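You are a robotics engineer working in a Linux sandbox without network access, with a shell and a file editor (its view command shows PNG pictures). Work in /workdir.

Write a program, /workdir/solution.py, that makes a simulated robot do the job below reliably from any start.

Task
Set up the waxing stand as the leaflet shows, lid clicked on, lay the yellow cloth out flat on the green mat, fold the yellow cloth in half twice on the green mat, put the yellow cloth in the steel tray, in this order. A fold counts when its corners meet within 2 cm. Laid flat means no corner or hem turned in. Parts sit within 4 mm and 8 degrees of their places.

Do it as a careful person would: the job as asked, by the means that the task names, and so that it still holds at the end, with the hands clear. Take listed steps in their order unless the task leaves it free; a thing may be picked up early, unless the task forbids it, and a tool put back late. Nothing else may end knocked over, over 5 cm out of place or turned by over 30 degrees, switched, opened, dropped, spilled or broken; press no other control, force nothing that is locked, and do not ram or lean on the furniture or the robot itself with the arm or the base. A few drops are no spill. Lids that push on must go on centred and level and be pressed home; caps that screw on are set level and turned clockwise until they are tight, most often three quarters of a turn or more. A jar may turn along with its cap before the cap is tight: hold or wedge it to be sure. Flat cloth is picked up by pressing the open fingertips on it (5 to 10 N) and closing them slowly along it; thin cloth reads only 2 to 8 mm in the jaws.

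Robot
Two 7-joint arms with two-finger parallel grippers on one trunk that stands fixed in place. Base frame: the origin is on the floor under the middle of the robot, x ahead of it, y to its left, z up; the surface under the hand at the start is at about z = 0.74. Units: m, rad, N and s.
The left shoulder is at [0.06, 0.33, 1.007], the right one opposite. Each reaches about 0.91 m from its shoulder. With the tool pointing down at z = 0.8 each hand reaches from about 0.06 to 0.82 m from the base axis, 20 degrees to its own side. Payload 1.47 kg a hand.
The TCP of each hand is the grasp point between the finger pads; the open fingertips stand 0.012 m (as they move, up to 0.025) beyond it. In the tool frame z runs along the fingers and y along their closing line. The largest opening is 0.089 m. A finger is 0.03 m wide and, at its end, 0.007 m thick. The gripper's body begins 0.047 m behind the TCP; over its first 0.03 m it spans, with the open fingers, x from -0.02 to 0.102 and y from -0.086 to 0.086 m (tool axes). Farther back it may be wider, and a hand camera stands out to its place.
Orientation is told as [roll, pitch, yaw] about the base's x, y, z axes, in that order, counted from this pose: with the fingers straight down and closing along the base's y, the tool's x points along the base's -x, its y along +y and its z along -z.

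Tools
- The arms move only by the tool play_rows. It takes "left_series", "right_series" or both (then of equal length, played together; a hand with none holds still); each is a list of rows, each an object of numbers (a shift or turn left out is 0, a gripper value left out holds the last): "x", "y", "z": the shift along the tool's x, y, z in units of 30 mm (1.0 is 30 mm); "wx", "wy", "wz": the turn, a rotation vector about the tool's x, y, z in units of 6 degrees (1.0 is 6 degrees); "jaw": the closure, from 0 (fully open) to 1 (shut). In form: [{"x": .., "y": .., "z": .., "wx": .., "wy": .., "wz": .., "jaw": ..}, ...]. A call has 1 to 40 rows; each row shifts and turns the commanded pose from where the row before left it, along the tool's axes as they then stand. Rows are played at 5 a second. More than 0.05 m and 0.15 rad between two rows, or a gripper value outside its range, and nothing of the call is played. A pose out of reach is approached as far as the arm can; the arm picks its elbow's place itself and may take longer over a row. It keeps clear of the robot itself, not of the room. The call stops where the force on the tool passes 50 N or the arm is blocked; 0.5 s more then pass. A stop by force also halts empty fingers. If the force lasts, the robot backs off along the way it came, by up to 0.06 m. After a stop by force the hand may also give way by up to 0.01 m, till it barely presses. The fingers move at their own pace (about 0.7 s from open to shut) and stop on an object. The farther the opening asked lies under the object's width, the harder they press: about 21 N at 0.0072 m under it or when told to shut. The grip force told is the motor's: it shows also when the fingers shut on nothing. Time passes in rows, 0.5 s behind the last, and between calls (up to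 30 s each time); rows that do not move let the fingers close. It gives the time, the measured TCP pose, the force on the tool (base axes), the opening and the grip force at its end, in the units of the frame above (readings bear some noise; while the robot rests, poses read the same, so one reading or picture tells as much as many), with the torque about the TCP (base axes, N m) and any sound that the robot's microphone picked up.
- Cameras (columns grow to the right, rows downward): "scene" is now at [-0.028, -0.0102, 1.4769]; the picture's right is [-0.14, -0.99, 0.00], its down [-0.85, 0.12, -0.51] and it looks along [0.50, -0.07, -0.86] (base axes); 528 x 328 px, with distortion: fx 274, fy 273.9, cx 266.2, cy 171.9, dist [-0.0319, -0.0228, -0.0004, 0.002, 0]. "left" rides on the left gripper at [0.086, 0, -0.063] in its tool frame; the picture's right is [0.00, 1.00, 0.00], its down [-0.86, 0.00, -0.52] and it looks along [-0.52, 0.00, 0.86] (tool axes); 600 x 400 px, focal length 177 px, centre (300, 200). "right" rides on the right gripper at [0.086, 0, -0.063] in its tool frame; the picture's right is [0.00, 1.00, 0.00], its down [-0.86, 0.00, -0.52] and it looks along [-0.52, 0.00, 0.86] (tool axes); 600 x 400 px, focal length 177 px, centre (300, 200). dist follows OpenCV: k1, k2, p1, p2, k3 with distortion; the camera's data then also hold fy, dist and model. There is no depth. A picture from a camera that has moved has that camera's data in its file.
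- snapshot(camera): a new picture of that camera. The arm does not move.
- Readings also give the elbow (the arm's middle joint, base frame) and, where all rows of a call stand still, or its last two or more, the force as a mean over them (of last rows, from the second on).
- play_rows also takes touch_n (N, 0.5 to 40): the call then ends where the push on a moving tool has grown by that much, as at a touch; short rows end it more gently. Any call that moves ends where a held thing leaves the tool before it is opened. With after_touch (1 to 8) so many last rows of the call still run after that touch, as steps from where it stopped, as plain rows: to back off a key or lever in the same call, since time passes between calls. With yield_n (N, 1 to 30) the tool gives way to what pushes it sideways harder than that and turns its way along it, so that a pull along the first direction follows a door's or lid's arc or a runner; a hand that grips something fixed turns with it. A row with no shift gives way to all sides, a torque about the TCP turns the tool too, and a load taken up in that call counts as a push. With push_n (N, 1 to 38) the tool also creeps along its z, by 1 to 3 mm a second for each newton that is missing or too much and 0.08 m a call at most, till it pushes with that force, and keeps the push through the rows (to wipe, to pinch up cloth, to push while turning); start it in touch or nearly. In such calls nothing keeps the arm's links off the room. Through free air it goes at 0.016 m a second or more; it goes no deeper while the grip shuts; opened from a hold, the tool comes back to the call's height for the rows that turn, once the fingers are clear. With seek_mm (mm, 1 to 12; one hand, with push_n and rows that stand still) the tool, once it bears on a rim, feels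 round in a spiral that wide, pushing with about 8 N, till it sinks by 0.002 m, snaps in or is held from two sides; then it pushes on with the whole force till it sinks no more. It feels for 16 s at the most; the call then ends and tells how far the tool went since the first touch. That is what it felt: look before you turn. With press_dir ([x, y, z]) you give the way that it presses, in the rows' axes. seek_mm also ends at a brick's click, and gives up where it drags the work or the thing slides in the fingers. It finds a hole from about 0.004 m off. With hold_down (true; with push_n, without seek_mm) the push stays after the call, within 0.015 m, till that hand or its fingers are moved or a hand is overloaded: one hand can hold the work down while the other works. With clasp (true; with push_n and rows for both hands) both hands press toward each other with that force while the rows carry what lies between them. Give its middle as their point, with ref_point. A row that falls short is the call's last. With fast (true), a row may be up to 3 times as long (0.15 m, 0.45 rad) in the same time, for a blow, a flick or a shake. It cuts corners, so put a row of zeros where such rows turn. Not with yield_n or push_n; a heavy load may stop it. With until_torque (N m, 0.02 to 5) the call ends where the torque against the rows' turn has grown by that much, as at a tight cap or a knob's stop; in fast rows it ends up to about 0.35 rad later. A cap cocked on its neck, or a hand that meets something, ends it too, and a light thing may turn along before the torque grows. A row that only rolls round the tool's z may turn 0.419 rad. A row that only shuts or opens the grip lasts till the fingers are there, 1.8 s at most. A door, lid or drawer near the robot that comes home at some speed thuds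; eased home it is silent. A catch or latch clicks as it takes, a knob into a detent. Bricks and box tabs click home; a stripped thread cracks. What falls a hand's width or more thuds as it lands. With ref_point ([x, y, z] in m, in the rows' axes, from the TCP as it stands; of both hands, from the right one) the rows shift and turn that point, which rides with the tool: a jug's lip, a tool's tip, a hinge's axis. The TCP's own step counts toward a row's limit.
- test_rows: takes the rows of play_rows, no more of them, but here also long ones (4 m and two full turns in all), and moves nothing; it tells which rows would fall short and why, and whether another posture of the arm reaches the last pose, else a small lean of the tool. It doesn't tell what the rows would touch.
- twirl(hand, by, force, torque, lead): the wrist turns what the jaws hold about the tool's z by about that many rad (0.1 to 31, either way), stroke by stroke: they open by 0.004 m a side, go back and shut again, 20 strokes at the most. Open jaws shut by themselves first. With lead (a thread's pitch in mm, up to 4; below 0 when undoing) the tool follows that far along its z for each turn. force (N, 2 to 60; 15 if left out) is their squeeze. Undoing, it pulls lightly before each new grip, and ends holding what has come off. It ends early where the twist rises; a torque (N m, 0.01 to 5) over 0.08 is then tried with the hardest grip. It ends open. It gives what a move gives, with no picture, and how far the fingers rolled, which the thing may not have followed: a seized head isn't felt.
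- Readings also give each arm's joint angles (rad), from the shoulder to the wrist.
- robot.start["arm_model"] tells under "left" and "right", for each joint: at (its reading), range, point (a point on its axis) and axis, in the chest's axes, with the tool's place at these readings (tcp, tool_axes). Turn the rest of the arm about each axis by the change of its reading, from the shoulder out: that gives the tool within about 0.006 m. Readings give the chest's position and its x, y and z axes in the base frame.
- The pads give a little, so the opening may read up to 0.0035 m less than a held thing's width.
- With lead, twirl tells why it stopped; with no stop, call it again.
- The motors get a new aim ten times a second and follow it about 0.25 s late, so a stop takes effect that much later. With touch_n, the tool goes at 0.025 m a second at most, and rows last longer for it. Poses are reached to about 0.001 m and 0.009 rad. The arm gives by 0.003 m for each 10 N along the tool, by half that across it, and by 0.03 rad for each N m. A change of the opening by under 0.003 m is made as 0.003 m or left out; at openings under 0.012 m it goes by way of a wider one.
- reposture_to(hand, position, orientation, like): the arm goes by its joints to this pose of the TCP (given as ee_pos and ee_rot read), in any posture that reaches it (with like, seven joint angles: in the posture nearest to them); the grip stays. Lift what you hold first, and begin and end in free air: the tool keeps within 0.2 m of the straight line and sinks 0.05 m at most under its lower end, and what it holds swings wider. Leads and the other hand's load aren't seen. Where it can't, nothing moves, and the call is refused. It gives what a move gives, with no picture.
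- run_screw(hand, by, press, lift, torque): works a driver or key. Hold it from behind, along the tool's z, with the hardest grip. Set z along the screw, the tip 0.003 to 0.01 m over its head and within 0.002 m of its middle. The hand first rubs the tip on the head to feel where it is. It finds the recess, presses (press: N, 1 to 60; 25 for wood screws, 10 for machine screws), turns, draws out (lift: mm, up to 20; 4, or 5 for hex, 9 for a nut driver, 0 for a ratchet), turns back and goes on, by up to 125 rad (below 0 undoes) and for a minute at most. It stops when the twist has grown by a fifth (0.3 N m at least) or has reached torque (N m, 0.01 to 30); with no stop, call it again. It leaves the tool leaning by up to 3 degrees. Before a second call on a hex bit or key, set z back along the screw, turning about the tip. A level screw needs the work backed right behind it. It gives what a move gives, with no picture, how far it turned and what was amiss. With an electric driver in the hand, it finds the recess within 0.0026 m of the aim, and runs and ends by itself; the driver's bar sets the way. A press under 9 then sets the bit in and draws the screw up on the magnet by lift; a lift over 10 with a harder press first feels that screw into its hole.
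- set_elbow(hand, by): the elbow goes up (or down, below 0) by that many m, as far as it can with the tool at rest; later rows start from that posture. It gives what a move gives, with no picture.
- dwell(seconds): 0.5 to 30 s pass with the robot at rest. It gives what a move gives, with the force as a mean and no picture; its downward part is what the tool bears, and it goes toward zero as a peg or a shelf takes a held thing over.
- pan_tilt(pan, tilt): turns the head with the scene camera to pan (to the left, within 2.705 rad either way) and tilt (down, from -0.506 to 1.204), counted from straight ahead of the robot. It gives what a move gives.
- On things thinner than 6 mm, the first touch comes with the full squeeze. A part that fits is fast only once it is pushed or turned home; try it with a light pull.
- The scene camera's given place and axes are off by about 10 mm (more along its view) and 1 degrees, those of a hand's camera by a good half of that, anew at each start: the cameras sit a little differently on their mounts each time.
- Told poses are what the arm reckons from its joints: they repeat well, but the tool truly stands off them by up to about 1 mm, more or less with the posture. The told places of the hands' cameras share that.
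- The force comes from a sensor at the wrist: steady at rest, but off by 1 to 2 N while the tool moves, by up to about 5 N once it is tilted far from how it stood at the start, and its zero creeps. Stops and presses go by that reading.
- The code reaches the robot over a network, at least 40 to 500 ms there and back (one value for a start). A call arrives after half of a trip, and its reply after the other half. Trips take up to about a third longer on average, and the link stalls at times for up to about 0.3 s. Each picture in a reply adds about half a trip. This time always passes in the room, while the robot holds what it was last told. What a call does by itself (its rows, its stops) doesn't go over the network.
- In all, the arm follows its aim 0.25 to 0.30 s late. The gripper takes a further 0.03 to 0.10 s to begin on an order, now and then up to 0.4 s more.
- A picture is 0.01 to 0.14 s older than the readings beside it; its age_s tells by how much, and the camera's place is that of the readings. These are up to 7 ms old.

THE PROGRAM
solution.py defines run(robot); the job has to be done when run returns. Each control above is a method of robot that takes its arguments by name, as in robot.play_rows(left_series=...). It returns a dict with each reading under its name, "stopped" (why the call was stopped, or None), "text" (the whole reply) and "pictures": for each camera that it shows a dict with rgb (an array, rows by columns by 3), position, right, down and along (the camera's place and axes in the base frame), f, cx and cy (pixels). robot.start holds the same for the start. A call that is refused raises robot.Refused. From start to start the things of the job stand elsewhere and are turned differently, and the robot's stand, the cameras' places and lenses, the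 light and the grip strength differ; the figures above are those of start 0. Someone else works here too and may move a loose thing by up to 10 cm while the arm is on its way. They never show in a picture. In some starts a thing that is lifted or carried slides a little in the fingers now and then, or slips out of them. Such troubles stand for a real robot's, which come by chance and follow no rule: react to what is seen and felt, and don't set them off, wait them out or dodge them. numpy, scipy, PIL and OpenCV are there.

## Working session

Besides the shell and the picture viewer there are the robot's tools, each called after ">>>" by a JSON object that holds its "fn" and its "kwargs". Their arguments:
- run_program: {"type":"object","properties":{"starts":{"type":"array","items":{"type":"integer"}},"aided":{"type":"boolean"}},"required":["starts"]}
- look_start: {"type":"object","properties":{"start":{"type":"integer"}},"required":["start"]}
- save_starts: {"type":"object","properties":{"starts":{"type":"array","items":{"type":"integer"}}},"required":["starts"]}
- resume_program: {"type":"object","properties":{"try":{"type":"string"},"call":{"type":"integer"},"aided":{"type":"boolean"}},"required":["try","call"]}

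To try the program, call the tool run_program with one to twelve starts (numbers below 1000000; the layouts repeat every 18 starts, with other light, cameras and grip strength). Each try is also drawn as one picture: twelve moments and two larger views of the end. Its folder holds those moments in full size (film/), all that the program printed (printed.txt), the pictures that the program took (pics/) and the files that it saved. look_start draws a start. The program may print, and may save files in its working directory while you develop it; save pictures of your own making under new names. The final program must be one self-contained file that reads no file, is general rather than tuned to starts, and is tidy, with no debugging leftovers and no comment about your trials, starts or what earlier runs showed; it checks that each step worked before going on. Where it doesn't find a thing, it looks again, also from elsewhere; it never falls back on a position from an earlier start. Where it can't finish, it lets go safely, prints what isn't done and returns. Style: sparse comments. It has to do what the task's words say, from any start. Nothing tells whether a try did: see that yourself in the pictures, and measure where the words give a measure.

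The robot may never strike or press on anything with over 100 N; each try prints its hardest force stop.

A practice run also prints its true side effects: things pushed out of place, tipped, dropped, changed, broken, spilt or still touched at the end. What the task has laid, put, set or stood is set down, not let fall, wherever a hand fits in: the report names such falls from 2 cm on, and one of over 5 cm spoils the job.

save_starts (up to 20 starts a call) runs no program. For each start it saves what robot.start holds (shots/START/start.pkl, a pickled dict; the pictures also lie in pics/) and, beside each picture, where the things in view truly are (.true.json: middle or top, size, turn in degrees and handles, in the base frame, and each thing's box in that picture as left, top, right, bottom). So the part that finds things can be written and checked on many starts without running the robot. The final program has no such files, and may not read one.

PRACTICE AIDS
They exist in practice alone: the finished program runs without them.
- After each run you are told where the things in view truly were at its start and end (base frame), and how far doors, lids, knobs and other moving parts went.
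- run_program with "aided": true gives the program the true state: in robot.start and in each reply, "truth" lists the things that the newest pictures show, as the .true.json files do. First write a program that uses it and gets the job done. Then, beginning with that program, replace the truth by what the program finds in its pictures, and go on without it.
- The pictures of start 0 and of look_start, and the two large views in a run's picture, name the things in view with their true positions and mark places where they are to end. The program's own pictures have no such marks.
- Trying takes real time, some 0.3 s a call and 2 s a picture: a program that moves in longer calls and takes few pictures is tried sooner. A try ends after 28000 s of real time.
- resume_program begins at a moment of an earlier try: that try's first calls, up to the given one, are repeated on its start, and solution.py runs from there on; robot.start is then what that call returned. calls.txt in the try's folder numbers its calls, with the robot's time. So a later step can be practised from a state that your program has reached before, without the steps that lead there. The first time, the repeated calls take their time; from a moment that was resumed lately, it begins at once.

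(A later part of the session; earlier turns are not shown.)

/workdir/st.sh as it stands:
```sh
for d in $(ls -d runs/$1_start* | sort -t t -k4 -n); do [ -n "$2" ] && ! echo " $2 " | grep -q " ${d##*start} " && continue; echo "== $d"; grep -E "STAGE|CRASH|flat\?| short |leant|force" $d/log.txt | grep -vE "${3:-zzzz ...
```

>>> {"fn": "run_program", "kwargs": {"starts": [0,1,2,3,5,7,8,9,10,11,15,17], "aided": true}}

```text
start 0: the program ran to its end; ended at 616 s after 313 calls; force stops 0; side effects: wax cloth is still touched; picture: runs/110_start0/film.png
truly, at the start (base frame, m): wax pot middle [0.537, 0.386, 0.769], turned -16.0 degrees; felt dauber middle [0.383, 0.382, 0.777], turned -5.0 degrees; billet rest middle [0.43, 0.245, 0.767], turned 23.0 degrees; billet rest middle [0.6, 0.287, 0.767], turned -104.0 degrees; sample billet middle [0.55, 0.465, 0.752], turned 175.0 degrees; pot lid middle [0.51, 0.237, 0.748], turned -161.0 degrees; yellow cloth middle [0.429, -0.445, 0.763], its own corners [[0.423, -0.402, 0.745], [0.339, -0.497, 0.774], [0.42, -0.467, 0.774], [0.565, -0.412, 0.741]], 28% lying open; green mat top [0.435, -0.055, 0.743], turned -90.0 degrees; wax tray top [0.403, -0.431, 0.744], turned -117.0 degrees; steel tray middle [0.403, -0.431, 0.752], turned -117.0 degrees; leaflet middle [0.789, 0.153, 0.873], turned -90.0 degrees
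truly, at the end (base frame, m): wax pot middle [0.537, 0.386, 0.769], turned -16.0 degrees; felt dauber middle [0.383, 0.382, 0.777], turned -5.0 degrees; billet rest middle [0.43, 0.245, 0.767], turned 23.0 degrees; billet rest middle [0.6, 0.287, 0.767], turned -104.0 degrees; sample billet middle [0.55, 0.465, 0.752], turned 175.0 degrees; pot lid middle [0.51, 0.237, 0.748], turned -161.0 degrees; yellow cloth middle [0.435, 0.124, 0.831], its own corners [[0.428, 0.131, 0.744], [0.45, 0.164, 0.743], [0.417, 0.139, 0.744], [0.429, 0.125, 0.744]], 9% lying open; green mat top [0.435, -0.055, 0.743], turned -90.0 degrees; wax tray top [0.403, -0.431, 0.744], turned -117.0 degrees; steel tray middle [0.403, -0.431, 0.752], turned -117.0 degrees; leaflet middle [0.789, 0.153, 0.873], turned -90.0 degrees

start 1: the program ran to its end; ended at 599 s after 254 calls; force stops 0; side effects: none; picture: runs/110_start1/film.png
truly, at the start (base frame, m): wax pot middle [0.611, 0.297, 0.769], turned 100.0 degrees; felt dauber middle [0.787, 0.364, 0.777], turned -57.0 degrees; billet rest middle [0.67, 0.366, 0.767], turned 3.0 degrees; billet rest middle [0.548, 0.354, 0.767], turned 21.0 degrees; sample billet middle [0.752, 0.532, 0.752], turned 158.0 degrees; pot lid middle [0.632, 0.469, 0.748], turned 85.0 degrees; yellow cloth middle [0.579, -0.31, 0.763], its own corners [[0.543, -0.287, 0.745], [0.561, -0.412, 0.774], [0.59, -0.331, 0.774], [0.642, -0.185, 0.741]], 28% lying open; green mat top [0.585, 0.045, 0.743], turned -90.0 degrees; steel tray middle [0.551, -0.322, 0.752], turned -67.0 degrees
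truly, at the end (base frame, m): wax pot middle [0.611, 0.297, 0.769], turned 100.0 degrees; felt dauber middle [0.787, 0.364, 0.777], turned -57.0 degrees; billet rest middle [0.67, 0.366, 0.767], turned 3.0 degrees; billet rest middle [0.548, 0.354, 0.767], turned 21.0 degrees; sample billet middle [0.752, 0.532, 0.752], turned 158.0 degrees; pot lid middle [0.632, 0.469, 0.748], turned 85.0 degrees; yellow cloth middle [0.593, 0.043, 0.745], its own corners [[0.73, -0.115, 0.744], [0.696, 0.191, 0.744], [0.447, 0.209, 0.744], [0.432, -0.11, 0.744]], 90% lying open; green mat top [0.585, 0.045, 0.743], turned -90.0 degrees; wax tray top [0.551, -0.322, 0.744], turned -67.0 degrees; steel tray middle [0.551, -0.322, 0.752], turned -67.0 degrees; leaflet middle [0.961, 0.299, 0.873], turned -91.0 degrees

start 2: the program ran to its end; ended at 399 s after 202 calls; force stops 0; side effects: none; picture: runs/110_start2/film.png
truly, at the start (base frame, m): wax pot middle [0.701, 0.365, 0.769], turned 83.0 degrees; felt dauber middle [0.529, 0.352, 0.777], turned 49.0 degrees; billet rest middle [0.607, 0.37, 0.767], turned 159.0 degrees; billet rest middle [0.496, 0.576, 0.767], turned -34.0 degrees; sample billet middle [0.61, 0.521, 0.752], turned -78.0 degrees; pot lid middle [0.716, 0.48, 0.748], turned 97.0 degrees; yellow cloth middle [0.589, -0.305, 0.763], its own corners [[0.555, -0.279, 0.745], [0.562, -0.406, 0.774], [0.598, -0.327, 0.775], [0.662, -0.186, 0.741]], 28% lying open; green mat top [0.535, 0.045, 0.743], turned -90.0 degrees; steel tray middle [0.56, -0.314, 0.752], turned -72.0 degrees
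truly, at the end (base frame, m): wax pot middle [0.701, 0.365, 0.769], turned 83.0 degrees; felt dauber middle [0.529, 0.352, 0.777], turned 49.0 degrees; billet rest middle [0.607, 0.37, 0.767], turned 159.0 degrees; billet rest middle [0.496, 0.576, 0.767], turned -34.0 degrees; sample billet middle [0.61, 0.521, 0.752], turned -78.0 degrees; pot lid middle [0.716, 0.48, 0.748], turned 97.0 degrees; yellow cloth middle [0.555, -0.303, 0.748], its own corners [[0.453, -0.252, 0.745], [0.464, -0.249, 0.747], [0.466, -0.253, 0.749], [0.464, -0.261, 0.745]], 27% lying open; green mat top [0.535, 0.045, 0.743], turned -90.0 degrees; wax tray top [0.56, -0.314, 0.744], turned -72.0 degrees; steel tray middle [0.56, -0.314, 0.752], turned -72.0 degrees

start 3: the program ran to its end; ended at 551 s after 264 calls; force stops 0; side effects: none; picture: runs/110_start3/film.png
truly, at the start (base frame, m): wax pot middle [0.668, 0.324, 0.769], turned -151.0 degrees; felt dauber middle [0.482, 0.424, 0.777], turned -149.0 degrees; billet rest middle [0.518, 0.512, 0.767], turned -102.0 degrees; billet rest middle [0.57, 0.411, 0.767], turned -175.0 degrees; sample billet middle [0.655, 0.567, 0.752], turned -101.0 degrees; pot lid middle [0.642, 0.42, 0.748], turned -179.0 degrees; yellow cloth middle [0.484, -0.259, 0.763], its own corners [[0.457, -0.226, 0.745], [0.436, -0.351, 0.774], [0.489, -0.282, 0.774], [0.582, -0.158, 0.741]], 28% lying open; green mat top [0.485, 0.095, 0.743], turned -90.0 degrees; wax tray top [0.454, -0.261, 0.744], turned -84.0 degrees; steel tray middle [0.454, -0.261, 0.752], turned -84.0 degrees; leaflet middle [0.832, 0.356, 0.873], turned -86.0 degrees
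truly, at the end (base frame, m): wax pot middle [0.668, 0.324, 0.769], turned -151.0 degrees; felt dauber middle [0.482, 0.424, 0.777], turned -149.0 degrees; billet rest middle [0.518, 0.512, 0.767], turned -102.0 degrees; billet rest middle [0.57, 0.411, 0.767], turned -175.0 degrees; sample billet middle [0.655, 0.567, 0.752], turned -101.0 degrees; pot lid middle [0.642, 0.42, 0.748], turned -179.0 degrees; yellow cloth middle [0.458, -0.243, 0.747], its own corners [[0.377, -0.162, 0.752], [0.38, -0.163, 0.752], [0.398, -0.176, 0.747], [0.38, -0.186, 0.745]], 27% lying open; green mat top [0.485, 0.095, 0.743], turned -90.0 degrees; wax tray top [0.455, -0.261, 0.744], turned -84.0 degrees; steel tray middle [0.455, -0.261, 0.752], turned -84.0 degrees

start 5: the program ran to its end; ended at 638 s after 332 calls; force stops 0; side effects: none; picture: runs/110_start5/film.png
truly, at the start (base frame, m): wax pot middle [0.645, 0.593, 0.769], turned 171.0 degrees; felt dauber middle [0.558, 0.319, 0.777], turned 96.0 degrees; billet rest middle [0.49, 0.291, 0.767], turned -19.0 degrees; billet rest middle [0.683, 0.303, 0.767], turned 90.0 degrees; sample billet middle [0.665, 0.46, 0.752], turned 140.0 degrees; pot lid middle [0.53, 0.524, 0.748], turned 108.0 degrees; yellow cloth middle [0.611, -0.279, 0.763], its own corners [[0.587, -0.243, 0.745], [0.553, -0.365, 0.774], [0.613, -0.302, 0.774], [0.719, -0.189, 0.741]], 28% lying open; green mat top [0.535, 0.045, 0.743], turned -90.0 degrees; wax tray top [0.581, -0.278, 0.744], turned -90.0 degrees; steel tray middle [0.581, -0.278, 0.752], turned -90.0 degrees
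truly, at the end (base frame, m): wax pot middle [0.645, 0.593, 0.769], turned 171.0 degrees; felt dauber middle [0.558, 0.319, 0.777], turned 96.0 degrees; billet rest middle [0.49, 0.291, 0.767], turned -19.0 degrees; billet rest middle [0.683, 0.303, 0.767], turned 90.0 degrees; sample billet middle [0.665, 0.46, 0.752], turned 140.0 degrees; pot lid middle [0.53, 0.524, 0.748], turned 108.0 degrees; yellow cloth middle [0.505, -0.195, 0.76], its own corners [[0.598, -0.118, 0.744], [0.415, -0.215, 0.741], [0.549, -0.335, 0.745], [0.543, -0.101, 0.75]], 40% lying open; green mat top [0.535, 0.045, 0.743], turned -90.0 degrees; steel tray middle [0.581, -0.278, 0.752], turned -90.0 degrees; leaflet middle [0.892, 0.435, 0.873], turned -91.0 degrees

start 7: the program ran to its end; ended at 659 s after 328 calls; force stops 0; side effects: none; picture: runs/110_start7/film.png
truly, at the start (base frame, m): wax pot middle [0.547, 0.395, 0.769], turned -122.0 degrees; felt dauber middle [0.718, 0.409, 0.777], turned -68.0 degrees; billet rest middle [0.712, 0.299, 0.767], turned 15.0 degrees; billet rest middle [0.624, 0.395, 0.767], turned -35.0 degrees; sample billet middle [0.67, 0.582, 0.752], turned 122.0 degrees; pot lid middle [0.614, 0.305, 0.748], turned -35.0 degrees; yellow cloth middle [0.595, -0.335, 0.763], its own corners [[0.573, -0.298, 0.745], [0.533, -0.418, 0.774], [0.596, -0.359, 0.774], [0.707, -0.251, 0.741]], 28% lying open; green mat top [0.535, 0.045, 0.743], turned -90.0 degrees; wax tray top [0.565, -0.333, 0.744], turned -93.0 degrees; steel tray middle [0.565, -0.333, 0.752], turned -93.0 degrees
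truly, at the end (base frame, m): wax pot middle [0.547, 0.395, 0.769], turned -122.0 degrees; felt dauber middle [0.718, 0.409, 0.777], turned -68.0 degrees; billet rest middle [0.712, 0.299, 0.767], turned 15.0 degrees; billet rest middle [0.624, 0.395, 0.767], turned -35.0 degrees; sample billet middle [0.67, 0.582, 0.752], turned 122.0 degrees; pot lid middle [0.614, 0.305, 0.748], turned -35.0 degrees; yellow cloth middle [0.507, 0.037, 0.745], its own corners [[0.657, -0.115, 0.744], [0.356, -0.109, 0.744], [0.354, 0.188, 0.747], [0.652, 0.195, 0.745]], 92% lying open; green mat top [0.535, 0.045, 0.743], turned -90.0 degrees; wax tray top [0.565, -0.333, 0.744], turned -93.0 degrees; steel tray middle [0.565, -0.333, 0.752], turned -93.0 degrees; leaflet middle [0.88, 0.345, 0.873], turned -94.0 degrees

start 8: the program ran to its end; ended at 634 s after 298 calls; force stops 0; side effects: none; picture: runs/110_start8/film.png
truly, at the start (base frame, m): wax pot middle [0.471, 0.232, 0.769], turned -89.0 degrees; felt dauber middle [0.387, 0.569, 0.777], turned -8.0 degrees; billet rest middle [0.611, 0.266, 0.767], turned -148.0 degrees; billet rest middle [0.477, 0.403, 0.767], turned 87.0 degrees; sample billet middle [0.57, 0.505, 0.752], turned 125.0 degrees; pot lid middle [0.507, 0.325, 0.748], turned -149.0 degrees; yellow cloth middle [0.564, -0.359, 0.763], its own corners [[0.53, -0.333, 0.745], [0.536, -0.46, 0.774], [0.573, -0.382, 0.775], [0.639, -0.241, 0.741]], 28% lying open; green mat top [0.485, -0.005, 0.743], turned -90.0 degrees; wax tray top [0.535, -0.368, 0.744], turned -72.0 degrees; steel tray middle [0.535, -0.368, 0.752], turned -72.0 degrees
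truly, at the end (base frame, m): wax pot middle [0.471, 0.232, 0.769], turned -89.0 degrees; felt dauber middle [0.387, 0.569, 0.777], turned -8.0 degrees; billet rest middle [0.611, 0.266, 0.767], turned -148.0 degrees; billet rest middle [0.477, 0.403, 0.767], turned 87.0 degrees; sample billet middle [0.57, 0.505, 0.752], turned 125.0 degrees; pot lid middle [0.507, 0.325, 0.748], turned -149.0 degrees; yellow cloth middle [0.494, -0.027, 0.747], its own corners [[0.424, 0.053, 0.744], [0.423, 0.056, 0.744], [0.424, 0.054, 0.746], [0.422, 0.041, 0.744]], 26% lying open; green mat top [0.485, -0.005, 0.743], turned -90.0 degrees; wax tray top [0.535, -0.368, 0.744], turned -72.0 degrees; steel tray middle [0.535, -0.368, 0.752], turned -72.0 degrees

start 9: the program ran to its end; ended at 449 s after 236 calls; force stops 0; side effects: wax cloth is still touched; picture: runs/110_start9/film.png
truly, at the start (base frame, m): wax pot middle [0.485, 0.148, 0.769], turned -152.0 degrees; felt dauber middle [0.293, 0.392, 0.777], turned 164.0 degrees; billet rest middle [0.426, 0.244, 0.767], turned 126.0 degrees; billet rest middle [0.558, 0.216, 0.767], turned 167.0 degrees; sample billet middle [0.392, 0.393, 0.752], turned 78.0 degrees; pot lid middle [0.371, 0.15, 0.748], turned 165.0 degrees; yellow cloth middle [0.448, -0.466, 0.763], its own corners [[0.429, -0.427, 0.745], [0.38, -0.544, 0.774], [0.447, -0.49, 0.774], [0.566, -0.39, 0.741]], 28% lying open; green mat top [0.385, -0.105, 0.743], turned -90.0 degrees; leaflet middle [0.729, 0.172, 0.873], turned -80.0 degrees; steel tray middle [0.418, -0.461, 0.752], turned -98.0 degrees
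truly, at the end (base frame, m): wax pot middle [0.485, 0.148, 0.769], turned -152.0 degrees; felt dauber middle [0.293, 0.392, 0.777], turned 164.0 degrees; billet rest middle [0.426, 0.244, 0.767], turned 126.0 degrees; billet rest middle [0.558, 0.216, 0.767], turned 167.0 degrees; sample billet middle [0.392, 0.393, 0.752], turned 78.0 degrees; pot lid middle [0.371, 0.15, 0.748], turned 165.0 degrees; yellow cloth middle [0.315, 0.433, 0.957], its own corners [[0.285, 0.474, 0.861], [0.289, 0.471, 0.875], [0.29, 0.423, 0.866], [0.294, 0.459, 0.861]], 9% lying open; green mat top [0.385, -0.105, 0.743], turned -90.0 degrees; wax tray top [0.418, -0.461, 0.744], turned -98.0 degrees; steel tray middle [0.418, -0.461, 0.752], turned -98.0 degrees

start 10: the program ran to its end; ended at 413 s after 196 calls; force stops 0; side effects: none; picture: runs/110_start10/film.png
truly, at the start (base frame, m): wax pot middle [0.689, 0.415, 0.769], turned -100.0 degrees; felt dauber middle [0.52, 0.531, 0.777], turned 131.0 degrees; billet rest middle [0.529, 0.301, 0.767], turned -112.0 degrees; billet rest middle [0.659, 0.318, 0.767], turned -106.0 degrees; sample billet middle [0.657, 0.25, 0.752], turned 3.0 degrees; pot lid middle [0.588, 0.406, 0.748], turned 67.0 degrees; yellow cloth middle [0.496, -0.368, 0.763], its own corners [[0.472, -0.333, 0.745], [0.438, -0.454, 0.774], [0.498, -0.392, 0.774], [0.604, -0.28, 0.741]], 28% lying open; green mat top [0.535, -0.005, 0.743], turned -90.0 degrees; steel tray middle [0.466, -0.368, 0.752], turned -91.0 degrees
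truly, at the end (base frame, m): wax pot middle [0.689, 0.415, 0.769], turned -100.0 degrees; felt dauber middle [0.52, 0.531, 0.777], turned 131.0 degrees; billet rest middle [0.529, 0.301, 0.767], turned -112.0 degrees; billet rest middle [0.659, 0.318, 0.767], turned -106.0 degrees; sample billet middle [0.657, 0.25, 0.752], turned 3.0 degrees; pot lid middle [0.588, 0.406, 0.748], turned 67.0 degrees; yellow cloth middle [0.462, -0.373, 0.748], its own corners [[0.398, -0.291, 0.745], [0.384, -0.295, 0.745], [0.38, -0.3, 0.745], [0.393, -0.306, 0.745]], 26% lying open; green mat top [0.535, -0.005, 0.743], turned -90.0 degrees; wax tray top [0.466, -0.368, 0.744], turned -91.0 degrees; steel tray middle [0.466, -0.368, 0.752], turned -91.0 degrees

start 11: the program ran to its end; ended at 588 s after 255 calls; force stops 0; side effects: none; picture: runs/110_start11/film.png
truly, at the start (base frame, m): wax pot middle [0.614, 0.203, 0.769], turned -5.0 degrees; felt dauber middle [0.618, 0.379, 0.777], turned 164.0 degrees; billet rest middle [0.637, 0.287, 0.767], turned -31.0 degrees; billet rest middle [0.711, 0.268, 0.767], turned 129.0 degrees; sample billet middle [0.748, 0.431, 0.752], turned -36.0 degrees; pot lid middle [0.711, 0.193, 0.748], turned 0.0 degrees; yellow cloth middle [0.639, -0.41, 0.763], its own corners [[0.602, -0.388, 0.745], [0.623, -0.513, 0.774], [0.651, -0.431, 0.774], [0.699, -0.283, 0.741]], 28% lying open; green mat top [0.585, -0.055, 0.743], turned -90.0 degrees; steel tray middle [0.612, -0.422, 0.752], turned -66.0 degrees
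truly, at the end (base frame, m): wax pot middle [0.614, 0.203, 0.769], turned -5.0 degrees; felt dauber middle [0.618, 0.379, 0.777], turned 164.0 degrees; billet rest middle [0.637, 0.287, 0.767], turned -31.0 degrees; billet rest middle [0.711, 0.268, 0.767], turned 129.0 degrees; sample billet middle [0.748, 0.431, 0.752], turned -36.0 degrees; pot lid middle [0.711, 0.193, 0.748], turned 0.0 degrees; yellow cloth middle [0.585, -0.065, 0.746], its own corners [[0.721, -0.217, 0.744], [0.713, 0.086, 0.744], [0.433, 0.095, 0.744], [0.434, -0.223, 0.745]], 89% lying open; green mat top [0.585, -0.055, 0.743], turned -90.0 degrees; wax tray top [0.612, -0.422, 0.744], turned -66.0 degrees; steel tray middle [0.612, -0.422, 0.752], turned -66.0 degrees; leaflet middle [0.943, 0.22, 0.873], turned -92.0 degrees

start 15: the program ran to its end; ended at 595 s after 283 calls; force stops 0; side effects: none; picture: runs/110_start15/film.png
truly, at the start (base frame, m): wax pot middle [0.618, 0.297, 0.769], turned -79.0 degrees; felt dauber middle [0.806, 0.278, 0.777], turned -155.0 degrees; billet rest middle [0.751, 0.431, 0.767], turned -137.0 degrees; billet rest middle [0.618, 0.213, 0.767], turned -84.0 degrees; sample billet middle [0.627, 0.474, 0.752], turned 157.0 degrees; pot lid middle [0.714, 0.281, 0.748], turned 77.0 degrees; yellow cloth middle [0.678, -0.36, 0.763], its own corners [[0.659, -0.321, 0.745], [0.608, -0.437, 0.774], [0.676, -0.383, 0.774], [0.797, -0.286, 0.741]], 28% lying open; green mat top [0.635, -0.005, 0.743], turned -90.0 degrees; wax tray top [0.648, -0.355, 0.744], turned -99.0 degrees
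truly, at the end (base frame, m): wax pot middle [0.618, 0.297, 0.769], turned -79.0 degrees; felt dauber middle [0.806, 0.278, 0.777], turned -155.0 degrees; billet rest middle [0.751, 0.431, 0.767], turned -137.0 degrees; billet rest middle [0.618, 0.213, 0.767], turned -84.0 degrees; sample billet middle [0.627, 0.474, 0.752], turned 157.0 degrees; pot lid middle [0.714, 0.281, 0.748], turned 77.0 degrees; yellow cloth middle [0.585, -0.019, 0.745], its own corners [[0.732, -0.183, 0.744], [0.747, 0.133, 0.744], [0.441, 0.145, 0.744], [0.443, -0.166, 0.744]], 93% lying open; green mat top [0.635, -0.005, 0.743], turned -90.0 degrees; wax tray top [0.648, -0.355, 0.744], turned -99.0 degrees; steel tray middle [0.648, -0.355, 0.752], turned -99.0 degrees; leaflet middle [0.982, 0.374, 0.873], turned -94.0 degrees

start 17: the program ran to its end; ended at 646 s after 331 calls; force stops 0; side effects: none; picture: runs/110_start17/film.png
truly, at the start (base frame, m): wax pot middle [0.663, 0.2, 0.769], turned -87.0 degrees; felt dauber middle [0.683, 0.424, 0.777], turned 177.0 degrees; billet rest middle [0.796, 0.21, 0.767], turned 28.0 degrees; billet rest middle [0.88, 0.437, 0.767], turned -88.0 degrees; sample billet middle [0.722, 0.504, 0.752], turned 179.0 degrees; pot lid middle [0.678, 0.349, 0.748], turned 13.0 degrees; yellow cloth middle [0.692, -0.397, 0.763], its own corners [[0.659, -0.37, 0.745], [0.662, -0.496, 0.774], [0.7, -0.42, 0.775], [0.769, -0.28, 0.741]], 28% lying open; green mat top [0.685, -0.055, 0.743], turned -90.0 degrees; wax tray top [0.663, -0.405, 0.744], turned -74.0 degrees
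truly, at the end (base frame, m): wax pot middle [0.663, 0.2, 0.769], turned -87.0 degrees; felt dauber middle [0.683, 0.424, 0.777], turned 177.0 degrees; billet rest middle [0.796, 0.21, 0.767], turned 28.0 degrees; billet rest middle [0.88, 0.437, 0.767], turned -88.0 degrees; sample billet middle [0.722, 0.504, 0.752], turned 179.0 degrees; pot lid middle [0.678, 0.349, 0.748], turned 13.0 degrees; yellow cloth middle [0.632, -0.067, 0.745], its own corners [[0.776, -0.232, 0.744], [0.797, 0.082, 0.744], [0.489, 0.096, 0.744], [0.471, -0.205, 0.74]], 95% lying open; green mat top [0.685, -0.055, 0.743], turned -90.0 degrees; wax tray top [0.663, -0.405, 0.744], turned -74.0 degrees; steel tray middle [0.663, -0.405, 0.752], turned -74.0 degrees
```

```bash
cd /workdir && ./st.sh 110 "" "drawn|opened|rocked|down"
```

```text
== runs/110_start0
#87 rough open 0.82 [238 315 209 312 371 398] z [0 2 1 0] top 15
#122 spread open 0.92 [304 314 294 310 438 427] z [0 0 0 0] top 24
#122 short [21. 25. 25.] 1
#132 iron open 0.92 [304 314 297 303 435 426] z [0 0 0 0] top 24
#132 short [19. 30. 21.] 1
#143 iron open 0.93 [302 314 299 297 432 425] z [0 0 0 0] top 23
#143 short [17. 14. 12.] 0
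#152 iron open 0.96 [302 314 315 297 431 437] z [0 0 0 0] top 20
#152 short [ 7. 14. 11.] 2
#160 iron open 0.96 [313 314 315 297 439 437] z [0 0 0 0] top 18
#160 flat? 0.988 [ 9. 10.  4.  3.] [[-1. 14. -0.][ 6. -3. -6.]] True
#179 rough open 0.91 [288 305 280 316 421 421] z [0 0 0 0] top 25
#210 spread open 0.93 [304 315 297 309 438 429] z [0 0 0 0] top 22
#210 short [19. 23. 24.] 2
#222 iron open 0.93 [308 315 297 307 440 429] z [0 0 0 0] top 22
#222 short [19. 23. 21.] 1
#231 iron open 0.97 [309 315 299 305 441 427] z [0 0 0 0] top 21
#231 short [17.  1. 18.] 0
#241 iron open 0.97 [307 316 312 306 439 438] z [0 0 0 0] top 13
#241 short [2. 4. 6.] 2
#241 flat? 1.003 [3. 8. 3. 5.] [[ 2.  4.  6.][ 0. -5. -8.]] True
#267 fold1 open 0.5 [4 316 1 319 320 315]  z [1 2 1 0] top 7
#267 over [ 6.  6. 10.  5.] 0.524
#300    >> play_rows ['left hand out of reach approached as far as the arm can: row 11 (row 11: the arm would meet the other arm; 
#302    >> play_rows ['left hand out of reach approached as far as the arm can: row 1 (row 1: the arm would meet the other arm; sh
#304    >> play_rows ['left hand out of reach approached as far as the arm can: row 1 (row 1: the arm would meet the other arm; sh
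#308    >> play_rows ['left hand out of reach approached as far as the arm can: row 1 (row 1: the arm would meet the other arm; sh
#313 fold2 open 0.09 [40 41 18 6 14 44]  z [0 -1 0 0] top 184
#313 over [ -64.  -27. -137.    6.] 0.119
#313 CRASH ne 1795 in run
    c.finish(); log('DONE')
== runs/110_start1
#96 rough open 0.88 [314 266 314 235 387 416] z [2 7 0 0] top 11
#132 spread open 0.96 [314 302 317 305 436 441] z [0 0 0 0] top 12
#132 short [11. 13.  7.] 1
#142 iron open 0.97 [314 302 317 305 436 440] z [0 0 0 1] top 11
#142 short [10.  5.  6.] 0
#150 iron open 0.98 [314 313 316 305 443 440] z [0 0 0 1] top 10
#150 short [5. 3. 6.] 2
#158 iron open 0.99 [314 313 316 308 443 442] z [0 0 0 0] top 8
#158 short [5. 3. 5.] 2
#158 flat? 1.012 [3. 5. 7. 3.] [[ 5.  4. -3.][-4. -4.  1.]] False
#176 rough open 0.88 [307 259 318 282 419 408] z [0 0 0 0] top 25
#207 spread open 0.97 [317 303 318 304 439 441] z [0 0 0 0] top 12
#207 short [11. 13.  8.] 1
#216 iron open 0.97 [317 303 318 304 439 441] z [0 0 0 0] top 12
#216 short [11.  8.  8.] 0
#226 iron open 0.98 [317 314 317 304 445 441] z [0 0 0 0] top 11
#226 short [6. 6. 8.] 2
#235 iron open 0.99 [317 314 317 308 445 443] z [0 0 0 0] top 10
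#235 short [4. 6. 7.] 2
#235 flat? 1.01 [4. 3. 5. 2.] [[ 6.  6. -1.][-6. -5. -1.]] False
#254 rough open 0.9 [308 250 319 298 430 400] z [0 0 0 0] top 21
#254 CRASH Traceback (most recent call last):
    c.finish(); log('DONE')
== runs/110_start10
#69 rough open 0.79 [298 235 300 190 370 363] z [0 1 0 -1] top 24
#104 spread open 0.96 [311 303 319 304 438 437] z [0 0 0 0] top 12
#104 short [12. 11. 11.] 0
#113 iron open 0.98 [311 316 318 304 446 437] z [0 0 0 0] top 11
#113 short [ 8.  4. 10.] 2
#122 iron open 1.0 [311 315 317 312 445 443] z [0 0 0 0] top 6
#122 short [-1. -0. -0.] 1
#122 flat? 1.015 [3. 4. 4. 6.] [[-0. -0. -1.][-0. -3. -5.]] True
#141 fold1 open 0.51 [315 8 318 7 322 311]  z [0 0 1 0] top 10
#141 over [1. 5. 9. 5.] 0.52
#173 fold2 open 0.26 [15 2 18 19 16 20]  z [0 0 0 0] top 24
#173 over [-3.  5.  8. -2.] 0.263
#196 tray open 0.26 [15 6 14 16 20 14]  z [1 1 1 1] top 26
#196 rim -20
#196 over [-1.  8.  5. -7.] 0.256
#196 DONE
== runs/110_start11
#70 rough open 0.82 [311 238 318 205 374 395] z [1 1 0 0] top 14
#101 spread open 0.93 [315 302 306 304 435 433] z [0 0 0 0] top 21
#101 short [13. 23. 12.] 1
#111 iron open 0.94 [315 302 302 304 433 432] z [0 0 0 0] top 19
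#111 short [13. 11. 10.] 0
#120 iron open 0.95 [315 311 302 304 439 432] z [0 0 0 0] top 19
#120 short [ 2. 11.  9.] 2
#132 iron open 0.95 [315 312 302 302 439 431] z [0 0 0 0] top 18
#132 short [ 1. 11. 10.] 1
#132 flat? 0.988 [3. 4. 9. 9.] [[10. 11.  2.][-7. -6.  6.]] True
#150 missed fold_once
#155 fold1 open 0.9 [315 287 308 285 426 420] z [0 0 0 0] top 14
#172 rough open 0.88 [308 280 315 281 421 417] z [0 0 0 0] top 25
#199 spread open 0.92 [318 297 309 293 430 431] z [0 0 0 0] top 21
#199 short [21. 25. 20.] 1
#208 iron open 0.92 [318 297 309 293 430 431] z [0 0 0 0] top 21
#208 short [20. 15. 20.] 0
#221 iron open 0.94 [318 312 309 293 440 431] z [0 0 0 0] top 19
#221 short [13. 15. 19.] 2
#229 iron open 0.94 [318 311 308 296 440 432] z [0 0 0 0] top 17
#229 short [ 3. 17. 15.] 1
#239 iron open 0.95 [318 310 307 296 438 432] z [0 0 0 0] top 17
#239 flat? 0.982 [5. 5. 7. 5.] [[ 16.  17.   5.][-12.  -9.  -0.]] True
#255 rough open 0.89 [303 280 318 287 425 416] z [0 0 0 1] top 25
#255 CRASH Traceback (most recent call last):
    c.finish(); log('DONE')
== runs/110_start15
#80 rough open 0.81 [309 231 316 203 368 393] z [1 1 0 0] top 15
#110 spread open 0.92 [315 306 309 290 435 427] z [0 0 0 -1] top 22
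#110 short [23. 25. 24.] 1
#118 iron open 0.93 [315 305 308 286 434 424] z [0 0 0 0] top 22
#118 short [24. 14. 28.] 2
#127 iron open 0.93 [315 305 309 288 434 427] z [0 0 0 0] top 21
#127 short [19. 14. 24.] 0
#137 iron open 0.93 [315 306 309 288 434 427] z [0 0 0 0] top 21
#137 short [20. 14. 24.] 2
#145 iron open 0.93 [315 306 309 291 434 429] z [0 0 0 -1] top 20
#145 flat? 0.971 [3. 4. 9. 7.] [[23. 14.  6.][-5. -6. 11.]] True
#163 rough open 0.88 [308 280 318 282 421 421] z [0 0 0 0] top 25
#193 spread open 0.91 [316 288 311 297 425 433] z [0 0 0 -1] top 22
#193 short [28. 26. 26.] 0
#204 iron open 0.93 [316 305 308 297 435 432] z [0 0 0 -1] top 20
#204 short [17. 25. 17.] 1
#213 iron open 0.93 [316 304 307 297 434 432] z [0 0 0 -1] top 19
#213 short [10. 12. 17.] 2
#222 iron open 0.94 [316 304 307 300 434 434] z [0 0 0 -2] top 18
#222 short [ 9. 12. 16.] 2
#235 iron open 0.94 [316 304 306 303 434 436] z [0 0 0 -3] top 18
#235 flat? 0.978 [4. 4. 6. 5.] [[15. 12. 10.][-8. -6.  0.]] True
#252 rough open 0.86 [302 280 318 282 420 417] z [0 0 0 0] top 26
#283 spread open 0.93 [316 306 311 289 438 426] z [0 0 0 0] top 23
#283 short [45. 20. 26.] 0
#283 flat? 0.958 [ 3.  5. 11.  9.] [[28. 21.  7.][-9. -6. 10.]] True
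#283 CRASH ne 1795 in run
    c.finish(); log('DONE')
== runs/110_start17
#93 rough open 0.78 [307 186 317 209 368 369] z [9 1 0 0] top 12
#122 spread open 0.97 [313 303 317 307 436 441] z [0 3 0 0] top 11
#122 short [11. 10. 10.] 0
#131 iron open 0.97 [313 306 316 307 438 441] z [0 3 0 0] top 10
#131 short [ 9. 10. 10.] 2
#141 iron open 0.98 [313 306 316 309 438 443] z [0 3 0 0] top 10
#141 short [ 9. 10.  9.] 1
#153 iron open 0.98 [313 306 315 309 437 443] z [0 3 0 0] top 10
#153 short [9. 6. 9.] 0
#153 flat? 0.993 [3. 3. 3. 7.] [[ 9.  6.  9.][-3. -4.  3.]] False
#171 rough open 0.87 [312 264 317 258 409 409] z [2 0 0 2] top 22
#202 spread open 0.97 [314 301 315 300 436 434] z [0 0 -4 -4] top 12
#202 short [13. 12. 18.] 2
#212 iron open 0.97 [314 301 314 306 436 438] z [0 0 -4 -6] top 11
#212 short [14. 12. 18.] 0
#223 iron open 0.97 [314 309 312 306 440 438] z [0 0 -6 -6] top 12
#223 short [23. 32. 32.] 1
#231 iron open 0.99 [314 309 313 306 441 438] z [0 0 -9 -6] top 10
#231 short [23.  7. 32.] 2
#239 iron open 0.99 [314 309 313 310 441 441] z [0 0 -9 -9] top 8
#239 flat? 0.977 [3. 3. 1. 5.] [[15.  7. 11.][-2. -4. -2.]] False
#258 rough open 0.9 [312 283 318 266 410 425] z [0 0 0 0] top 22
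#291 spread open 0.94 [315 302 300 296 433 426] z [0 0 0 -2] top 16
#291 short [12. 19. 22.] 2
#300 iron open 0.94 [315 302 300 298 433 427] z [0 0 0 -3] top 16
#300 short [20. 19. 32.] 2
#311 iron open 0.94 [315 302 304 306 433 435] z [0 0 0 -1] top 16
#311 short [12. 19. 13.] 1
#321 iron open 0.95 [315 302 303 306 433 434] z [0 0 0 -4] top 15
#321 short [11. 16. 23.] 0
#331 iron open 0.95 [315 308 302 306 436 434] z [0 0 0 -4] top 15
#331 flat? 0.97 [ 4.  3. 11. 14.] [[12. 16.  6.][-3. -3. 16.]] False
#331 CRASH ne 1795 in run
    c.finish(); log('DONE')
== runs/110_start2
#71 rough open 0.82 [313 207 316 239 390 381] z [2 1 0 0] top 13
#101 spread open 0.96 [315 302 319 298 439 434] z [0 0 0 0] top 13
#101 short [20. 13. 15.] 0
#115 iron open 0.98 [315 316 318 299 448 434] z [0 0 0 0] top 13
#115 short [14.  5. 15.] 2
#127 iron open 1.0 [315 315 318 314 447 445] z [0 0 0 0] top 6
#127 short [-2. -0. -0.] 1
#127 flat? 1.018 [3. 4. 5. 4.] [[-0. -0. -2.][-3. -3. -5.]] True
#146 fold1 open 0.51 [316 3 319 1 319 316]  z [2 0 1 3] top 7
#146 over [ 0.  5. 10.  6.] 0.516
#183 fold2 open 0.26 [13 7 25 23 20 21]  z [0 1 2 -1] top 20
#183 over [ 0. 12.  1. -1.] 0.263
#202 tray open 0.27 [12 5 9 14 14 12]  z [1 3 5 1] top 21
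#202 rim -18
#202 over [-1.  7.  6. -9.] 0.259
#202 DONE
== runs/110_start3
#71 rough open 0.82 [309 240 314 209 372 396] z [1 0 0 0] top 12
#105 spread open 0.96 [315 305 310 298 443 425] z [0 0 0 0] top 14
#105 short [18. 11. 16.] 0
#118 iron open 0.97 [315 308 311 298 445 425] z [0 0 0 0] top 15
#118 short [18.  9. 14.] 2
#129 iron open 0.98 [315 308 311 311 445 435] z [0 0 0 0] top 12
#129 short [2. 9. 4.] 1
#137 iron open 0.98 [315 308 310 311 445 435] z [0 0 0 0] top 12
#137 short [3. 4. 4.] 2
#137 flat? 1.0 [3. 4. 6. 9.] [[ 4.  4.  2.][-3. -4.  2.]] True
#156 fold1 open 0.5 [317 5 316 6 322 311]  z [0 0 1 0] top 8
#156 over [ 4.  6. 10.  5.] 0.522
#195 missed fold_again
#200 fold2 open 0.49 [301 4 296 7 303 294]  z [0 0 0 1] top 17
#200 over [-5.  4. -8.  0.] 0.497
#235 fold2 open 0.25 [3 46 68 45 49 46]  z [0 1 0 0] top 27
#235 over [ 6.  3. -2. -0.] 0.268
#239    >> play_rows ['right hand out of reach approached as far as the arm can: row 13 (row 13: joint 6 7 at its end (1 is at the
#242    >> play_rows ['right hand out of reach approached as far as the arm can: row 1 (row 1: joint 6 7 at its end (1 is at the s
#244    >> play_rows ['right hand out of reach approached as far as the arm can: row 3 (row 3: joint 6 7 at its end (1 is at the s
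#248    >> play_rows ['right hand out of reach approached as far as the arm can: row 3 (row 3: joint 7 at its end (1 is at the sho
#250    >> play_rows ['right hand out of reach approached as far as the arm can: row 1 (row 1: joint 7 at its end (1 is at the sho
#251    >> play_rows ['right hand out of reach approached as far as the arm can: row 1 (row 1: joint 7 at its end (1 is at the sho
#264 tray open 0.27 [3 23 21 25 26 24]  z [8 8 3 1] top 21
#264 rim -2
#264 over [-4. -7. 11. -8.] 0.256
#264 DONE
== runs/110_start5
#70 rough open 0.82 [313 213 315 207 372 384] z [2 1 0 1] top 7
#102 spread open 0.98 [314 313 320 304 444 441] z [0 0 0 0] top 10
#102 short [9. 6. 9.] 2
#111 iron open 0.99 [314 313 318 315 444 448] z [0 0 0 0] top 7
#111 short [ 1.  2. -1.] 1
#111 flat? 1.013 [3. 5. 5. 5.] [[-1.  2.  1.][-2. -3. -7.]] True
#129 fold1 open 0.51 [317 3 318 1 318 317]  z [1 0 1 2] top 6
#129 over [1. 4. 7. 5.] 0.514
#171 fold2 open 0.26 [5 11 33 21 13 22]  z [0 2 0 0] top 21
#171 over [-1. 11. 16.  1.] 0.267
#173    >> play_rows ['right hand out of reach approached as far as the arm can: row 4 (row 4: joint 6 at its end (1 is at the sho
#175    >> play_rows ['right hand out of reach approached as far as the arm can: row 3 (row 3: joint 6 at its end (1 is at the sho
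#176    >> play_rows ['right hand out of reach approached as far as the arm can: row 2 (row 2: joint 6 at its end (1 is at the sho
#176 slipped open_up the hand does not get to the cloth
#178    >> play_rows ['right hand out of reach approached as far as the arm can: row 1 (row 1: joint 6 at its end (1 is at the sho
#181 rough open 0.26 [5 11 33 21 13 22]  z [0 2 0 0] top 21
#181 missed spread
#186 spread open 0.26 [5 11 33 21 13 22]  z [0 2 0 0] top 21
#186 missed turn_round
#191    >> play_rows ['right hand out of reach approached as far as the arm can: row 3 (row 3: joint 5 6 at its end (1 is at the s
#203    >> play_rows ['right hand out of reach approached as far as the arm can: row 1 (row 1: joint 6 7 at its end (1 is at the s
#205    >> play_rows ['right hand out of reach approached as far as the arm can: row 1 (row 1: joint 6 7 at its end (1 is at the s
#207    >> play_rows ['right hand out of reach approached as far as the arm can: row 1 (row 1: joint 6 7 at its end (1 is at the s
#209    >> play_rows ['right hand out of reach approached as far as the arm can: row 8 (row 8: joint 6 at its end (1 is at the sho
#210    >> play_rows ['right hand out of reach approached as far as the arm can: row 1 (row 1: joint 6 at its end (1 is at the sho
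#211    >> play_rows ['right hand out of reach approached as far as the arm can: row 1 (row 1: joint 6 at its end (1 is at the sho
#213    >> play_rows ['right hand out of reach approached as far as the arm can: row 1 (row 1: joint 6 at its end (1 is at the sho
#214    >> play_rows ['right hand out of reach approached as far as the arm can: row 1 (row 1: joint 6 at its end (1 is at the sho
#215    >> play_rows ['right hand out of reach approached as far as the arm can: row 1 (row 1: joint 6 at its end (1 is at the sho
#216    >> play_rows ['right hand out of reach approached as far as the arm can: row 1 (row 1: joint 6 at its end (1 is at the sho
#217    >> play_rows ['right hand out of reach approached as far as the arm can: row 1 (row 1: joint 6 at its end (1 is at the sho
#218    >> play_rows ['right hand out of reach approached as far as the arm can: row 1 (row 1: joint 6 at its end (1 is at the sho
#225    >> play_rows ['right hand out of reach approached as far as the arm can: row 8 (row 8: joint 6 at its end (1 is at the sho
#226    >> play_rows ['right hand out of reach approached as far as the arm can: row 1 (row 1: joint 5 6 at its end (1 is at the s
#227    >> play_rows ['right hand out of reach approached as far as the arm can: row 1 (row 1: joint 5 6 at its end (1 is at the s
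#228    >> play_rows ['right hand out of reach approached as far as the arm can: row 1 (row 1: joint 5 6 at its end (1 is at the s
#229    >> play_rows ['right hand out of reach approached as far as the arm can: row 1 (row 1: joint 5 6 at its end (1 is at the s
#230    >> play_rows ['right hand out of reach approached as far as the arm can: row 1 (row 1: joint 5 6 at its end (1 is at the s
#232    >> play_rows ['right hand out of reach approached as far as the arm can: row 1 (row 1: joint 5 6 at its end (1 is at the s
#233    >> play_rows ['right hand out of reach approached as far as the arm can: row 1 (row 1: joint 5 6 at its end (1 is at the s
#234    >> play_rows ['right hand out of reach approached as far as the arm can: row 1 (row 1: joint 5 6 at its end (1 is at the s
#235    >> play_rows ['right hand out of reach approached as far as the arm can: row 1 (row 1: joint 5 6 at its end (1 is at the s
#236    >> play_rows ['right hand out of reach approached as far as the arm can: row 1 (row 1: joint 5 6 at its end (1 is at the s
#237    >> play_rows ['right hand out of reach approached as far as the arm can: row 1 (row 1: joint 5 6 at its end (1 is at the s
#243    >> play_rows ['right hand out of reach approached as far as the arm can: row 8 (row 8: joint 5 6 at its end (1 is at the s
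#244    >> play_rows ['right hand out of reach approached as far as the arm can: row 1 (row 1: joint 5 6 at its end (1 is at the s
#245    >> play_rows ['right hand out of reach approached as far as the arm can: row 1 (row 1: joint 5 6 at its end (1 is at the s
#246    >> play_rows ['right hand out of reach approached as far as the arm can: row 1 (row 1: joint 5 6 at its end (1 is at the s
#247    >> play_rows ['right hand out of reach approached as far as the arm can: row 1 (row 1: joint 5 6 at its end (1 is at the s
#248    >> play_rows ['right hand out of reach approached as far as the arm can: row 1 (row 1: joint 5 6 at its end (1 is at the s
#250    >> play_rows ['right hand out of reach approached as far as the arm can: row 1 (row 1: joint 5 6 at its end (1 is at the s
#251    >> play_rows ['right hand out of reach approached as far as the arm can: row 1 (row 1: joint 5 6 at its end (1 is at the s
#252    >> play_rows ['right hand out of reach approached as far as the arm can: row 1 (row 1: joint 5 6 at its end (1 is at the s
#253    >> play_rows ['right hand out of reach approached as far as the arm can: row 1 (row 1: joint 5 6 at its end (1 is at the s
#254    >> play_rows ['right hand out of reach approached as far as the arm can: row 1 (row 1: joint 5 6 at its end (1 is at the s
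#255    >> play_rows ['right hand out of reach approached as far as the arm can: row 1 (row 1: joint 5 6 at its end (1 is at the s
#260 missed open_up
#262    >> play_rows ['right hand out of reach approached as far as the arm can: row 10 (row 10: joint 6 at its end (1 is at the s
#264    >> play_rows ['right hand out of reach approached as far as the arm can: row 2 (row 2: joint 6 at its end (1 is at the sho
#267 rough open 0.19 [16 3 41 55 19 44]  z [0 0 0 5] top 53
#267 missed spread
#272 spread open 0.19 [16 3 41 55 19 44]  z [0 0 0 5] top 53
#272 missed turn_round
#276    >> play_rows ['right hand out of reach approached as far as the arm can: row 3 (row 3: joint 6 at its end (1 is at the sho
#287    >> play_rows ['right hand out of reach approached as far as the arm can: row 2 (row 2: joint 6 7 at its end (1 is at the s
#289    >> play_rows ['right hand out of reach approached as far as the arm can: row 1 (row 1: joint 6 7 at its end (1 is at the s
#291    >> play_rows ['right hand out of reach approached as far as the arm can: row 1 (row 1: joint 6 7 at its end (1 is at the s
#293    >> play_rows ['right hand out of reach approached as far as the arm can: row 1 (row 1: joint 6 7 at its end (1 is at the s
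#295    >> play_rows ['right hand out of reach approached as far as the arm can: row 1 (row 1: joint 6 7 at its end (1 is at the s
#297    >> play_rows ['right hand out of reach approached as far as the arm can: row 1 (row 1: joint 6 7 at its end (1 is at the s
#300    >> play_rows ['right hand out of reach approached as far as the arm can: row 1 (row 1: joint 6 7 at its end (1 is at the s
#302    >> play_rows ['right hand out of reach approached as far as the arm can: row 1 (row 1: joint 6 7 at its end (1 is at the s
#304    >> play_rows ['right hand out of reach approached as far as the arm can: row 1 (row 1: joint 6 7 at its end (1 is at the s
#306    >> play_rows ['right hand out of reach approached as far as the arm can: row 1 (row 1: joint 6 7 at its end (1 is at the s
#308    >> play_rows ['right hand out of reach approached as far as the arm can: row 1 (row 1: joint 6 7 at its end (1 is at the s
#310    >> play_rows ['right hand out of reach approached as far as the arm can: row 1 (row 1: joint 6 7 at its end (1 is at the s
#319    >> play_rows ['right hand out of reach approached as far as the arm can: row 7 (row 7: joint 6 7 at its end (1 is at the s
#323    >> play_rows ['right hand out of reach approached as far as the arm can: row 2 (row 2: joint 6 7 at its end (1 is at the s
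#326    >> play_rows ['right hand out of reach approached as far as the arm can: row 2 (row 2: joint 6 7 at its end (1 is at the s
#327 slipped open_up the hand does not get to the cloth
#329    >> play_rows ['right hand out of reach approached as far as the arm can: row 1 (row 1: joint 6 7 at its end (1 is at the s
#332 rough open 0.4 [207 180 234 58 222 172]  z [0 -3 1 6] top 43
#332 CRASH Traceback (most recent call last):
    c.finish(); log('DONE')
== runs/110_start7
#71 missed open_up
#79 rough open 0.23 [52 16 237 196 54 225]  z [0 3 0 27] top 46
#79 missed spread
#84 spread open 0.23 [52 16 237 196 54 225]  z [0 3 0 27] top 46
#84 missed turn_round
#147 rough open 0.34 [217 187 281 199 96 278]  z [10 0 5 0] top 31
#147 missed spread
#152 spread open 0.34 [217 187 281 199 96 278]  z [10 0 5 0] top 31
#152 missed turn_round
#257 rough open 0.78 [217 305 198 282 361 358] z [11 0 4 25] top 36
#285 spread open 0.9 [294 296 293 310 425 419] z [0 0 2 1] top 21
#285 short [26. 29. 22.] 1
#296 iron open 0.91 [293 296 293 310 425 418] z [0 0 2 1] top 22
#296 short [24. 24. 23.] 0
#306 iron open 0.91 [293 296 298 310 429 418] z [0 0 3 1] top 22
#306 short [22. 25. 22.] 2
#316 iron open 0.92 [301 297 298 310 429 424] z [0 0 3 1] top 22
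#316 short [14. 25. 23.] 1
#328 iron open 0.92 [301 297 298 310 429 424] z [0 0 3 1] top 22
#328 CRASH ne 1795 in run
    c.finish(); log('DONE')
== runs/110_start8
#89 rough open 0.83 [314 211 314 235 390 380] z [2 2 0 1] top 13
#115 spread open 0.94 [314 308 307 300 440 429] z [0 0 0 0] top 24
#115 short [20. 24. 20.] 1
#128 iron open 0.94 [314 309 299 297 436 426] z [0 0 0 0] top 22
#128 short [15. 18. 22.] 2
#137 iron open 0.95 [314 310 300 309 437 435] z [0 0 0 0] top 22
#137 short [ 5. 19.  4.] 1
#149 iron open 0.97 [314 309 302 308 438 433] z [0 0 0 0] top 20
#149 short [4. 6. 5.] 0
#149 flat? 0.972 [3. 4. 6. 6.] [[ 5.  6.  4.][-1. -2. 10.]] True
#168 missed fold_once
#173 fold1 open 0.91 [315 289 311 282 426 421] z [0 0 0 2] top 16
#190 rough open 0.88 [310 252 316 281 421 401] z [0 0 0 0] top 25
#220 spread open 0.97 [315 304 319 300 441 435] z [0 0 0 0] top 12
#220 short [10. 10. 14.] 2
#229 iron open 0.99 [315 304 318 315 441 445] z [0 0 0 0] top 11
#229 short [9. 3. 8.] 0
#239 iron open 1.0 [315 310 319 315 445 445] z [0 0 0 0] top 8
#239 short [ 2. -0. -0.] 1
#239 flat? 1.014 [4. 2. 5. 5.] [[-0. -0.  2.][-4. -4. -5.]] True
#258 fold1 open 0.51 [317 4 319 2 320 316]  z [0 0 1 1] top 6
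#258 over [1. 6. 7. 4.] 0.517
#294 fold2 open 0.26 [3 3 13 12 2 15]  z [0 0 2 0] top 19
#294 over [-0.  4.  3.  5.] 0.261
#298 CRASH Traceback (most recent call last):
    c.finish(); log('DONE')
== runs/110_start9
#84 rough open 0.83 [237 310 208 316 372 395] z [0 4 1 0] top 15
#118 spread open 0.97 [305 314 309 314 440 438] z [0 0 1 0] top 20
#118 short [ 4. 15.  9.] 1
#128 iron open 0.96 [304 314 309 312 438 438] z [0 0 1 0] top 20
#128 short [ 5. 22.  9.] 1
#140 iron open 1.0 [304 314 309 313 437 440] z [0 0 1 0] top 17
#140 short [ 9. -1.  8.] 0
#150 iron open 1.0 [304 314 315 312 437 443] z [0 0 1 0] top 17
#150 short [ 6. -1.  8.] 2
#159 iron open 1.0 [313 314 315 312 443 443] z [0 0 1 0] top 12
#159 flat? 1.02 [6. 7. 6. 2.] [[-3. -1.  0.][-3. -3. -3.]] True
#184 fold1 open 0.51 [2 315 6 319 316 318]  z [0 1 3 0] top 9
#184 over [ 3.  5. 10.  9.] 0.526
#214    >> play_rows ['left hand out of reach approached as far as the arm can: row 11 (row 11: the arm would meet the other arm; 
#215    >> play_rows ['left hand out of reach approached as far as the arm can: row 1 (row 1: the arm would meet the other arm; sh
#216    >> play_rows ['left hand out of reach approached as far as the arm can: row 1 (row 1: the arm is stretched; short by 0.011
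#219    >> play_rows ['left hand out of reach approached as far as the arm can: row 1 (row 1: the arm would meet the other arm; sh
#223 fold2 open 0.1 [13 39 25 18 40 20]  z [-1 11 1 -3] top 192
#223 over [ -40.  -74. -106.  -81.] 0.093
#225    >> play_rows ['right hand out of reach approached as far as the arm can: row 9 (row 9: joint 6 at its end (1 is at the sho
#236 CRASH  lay_out
```

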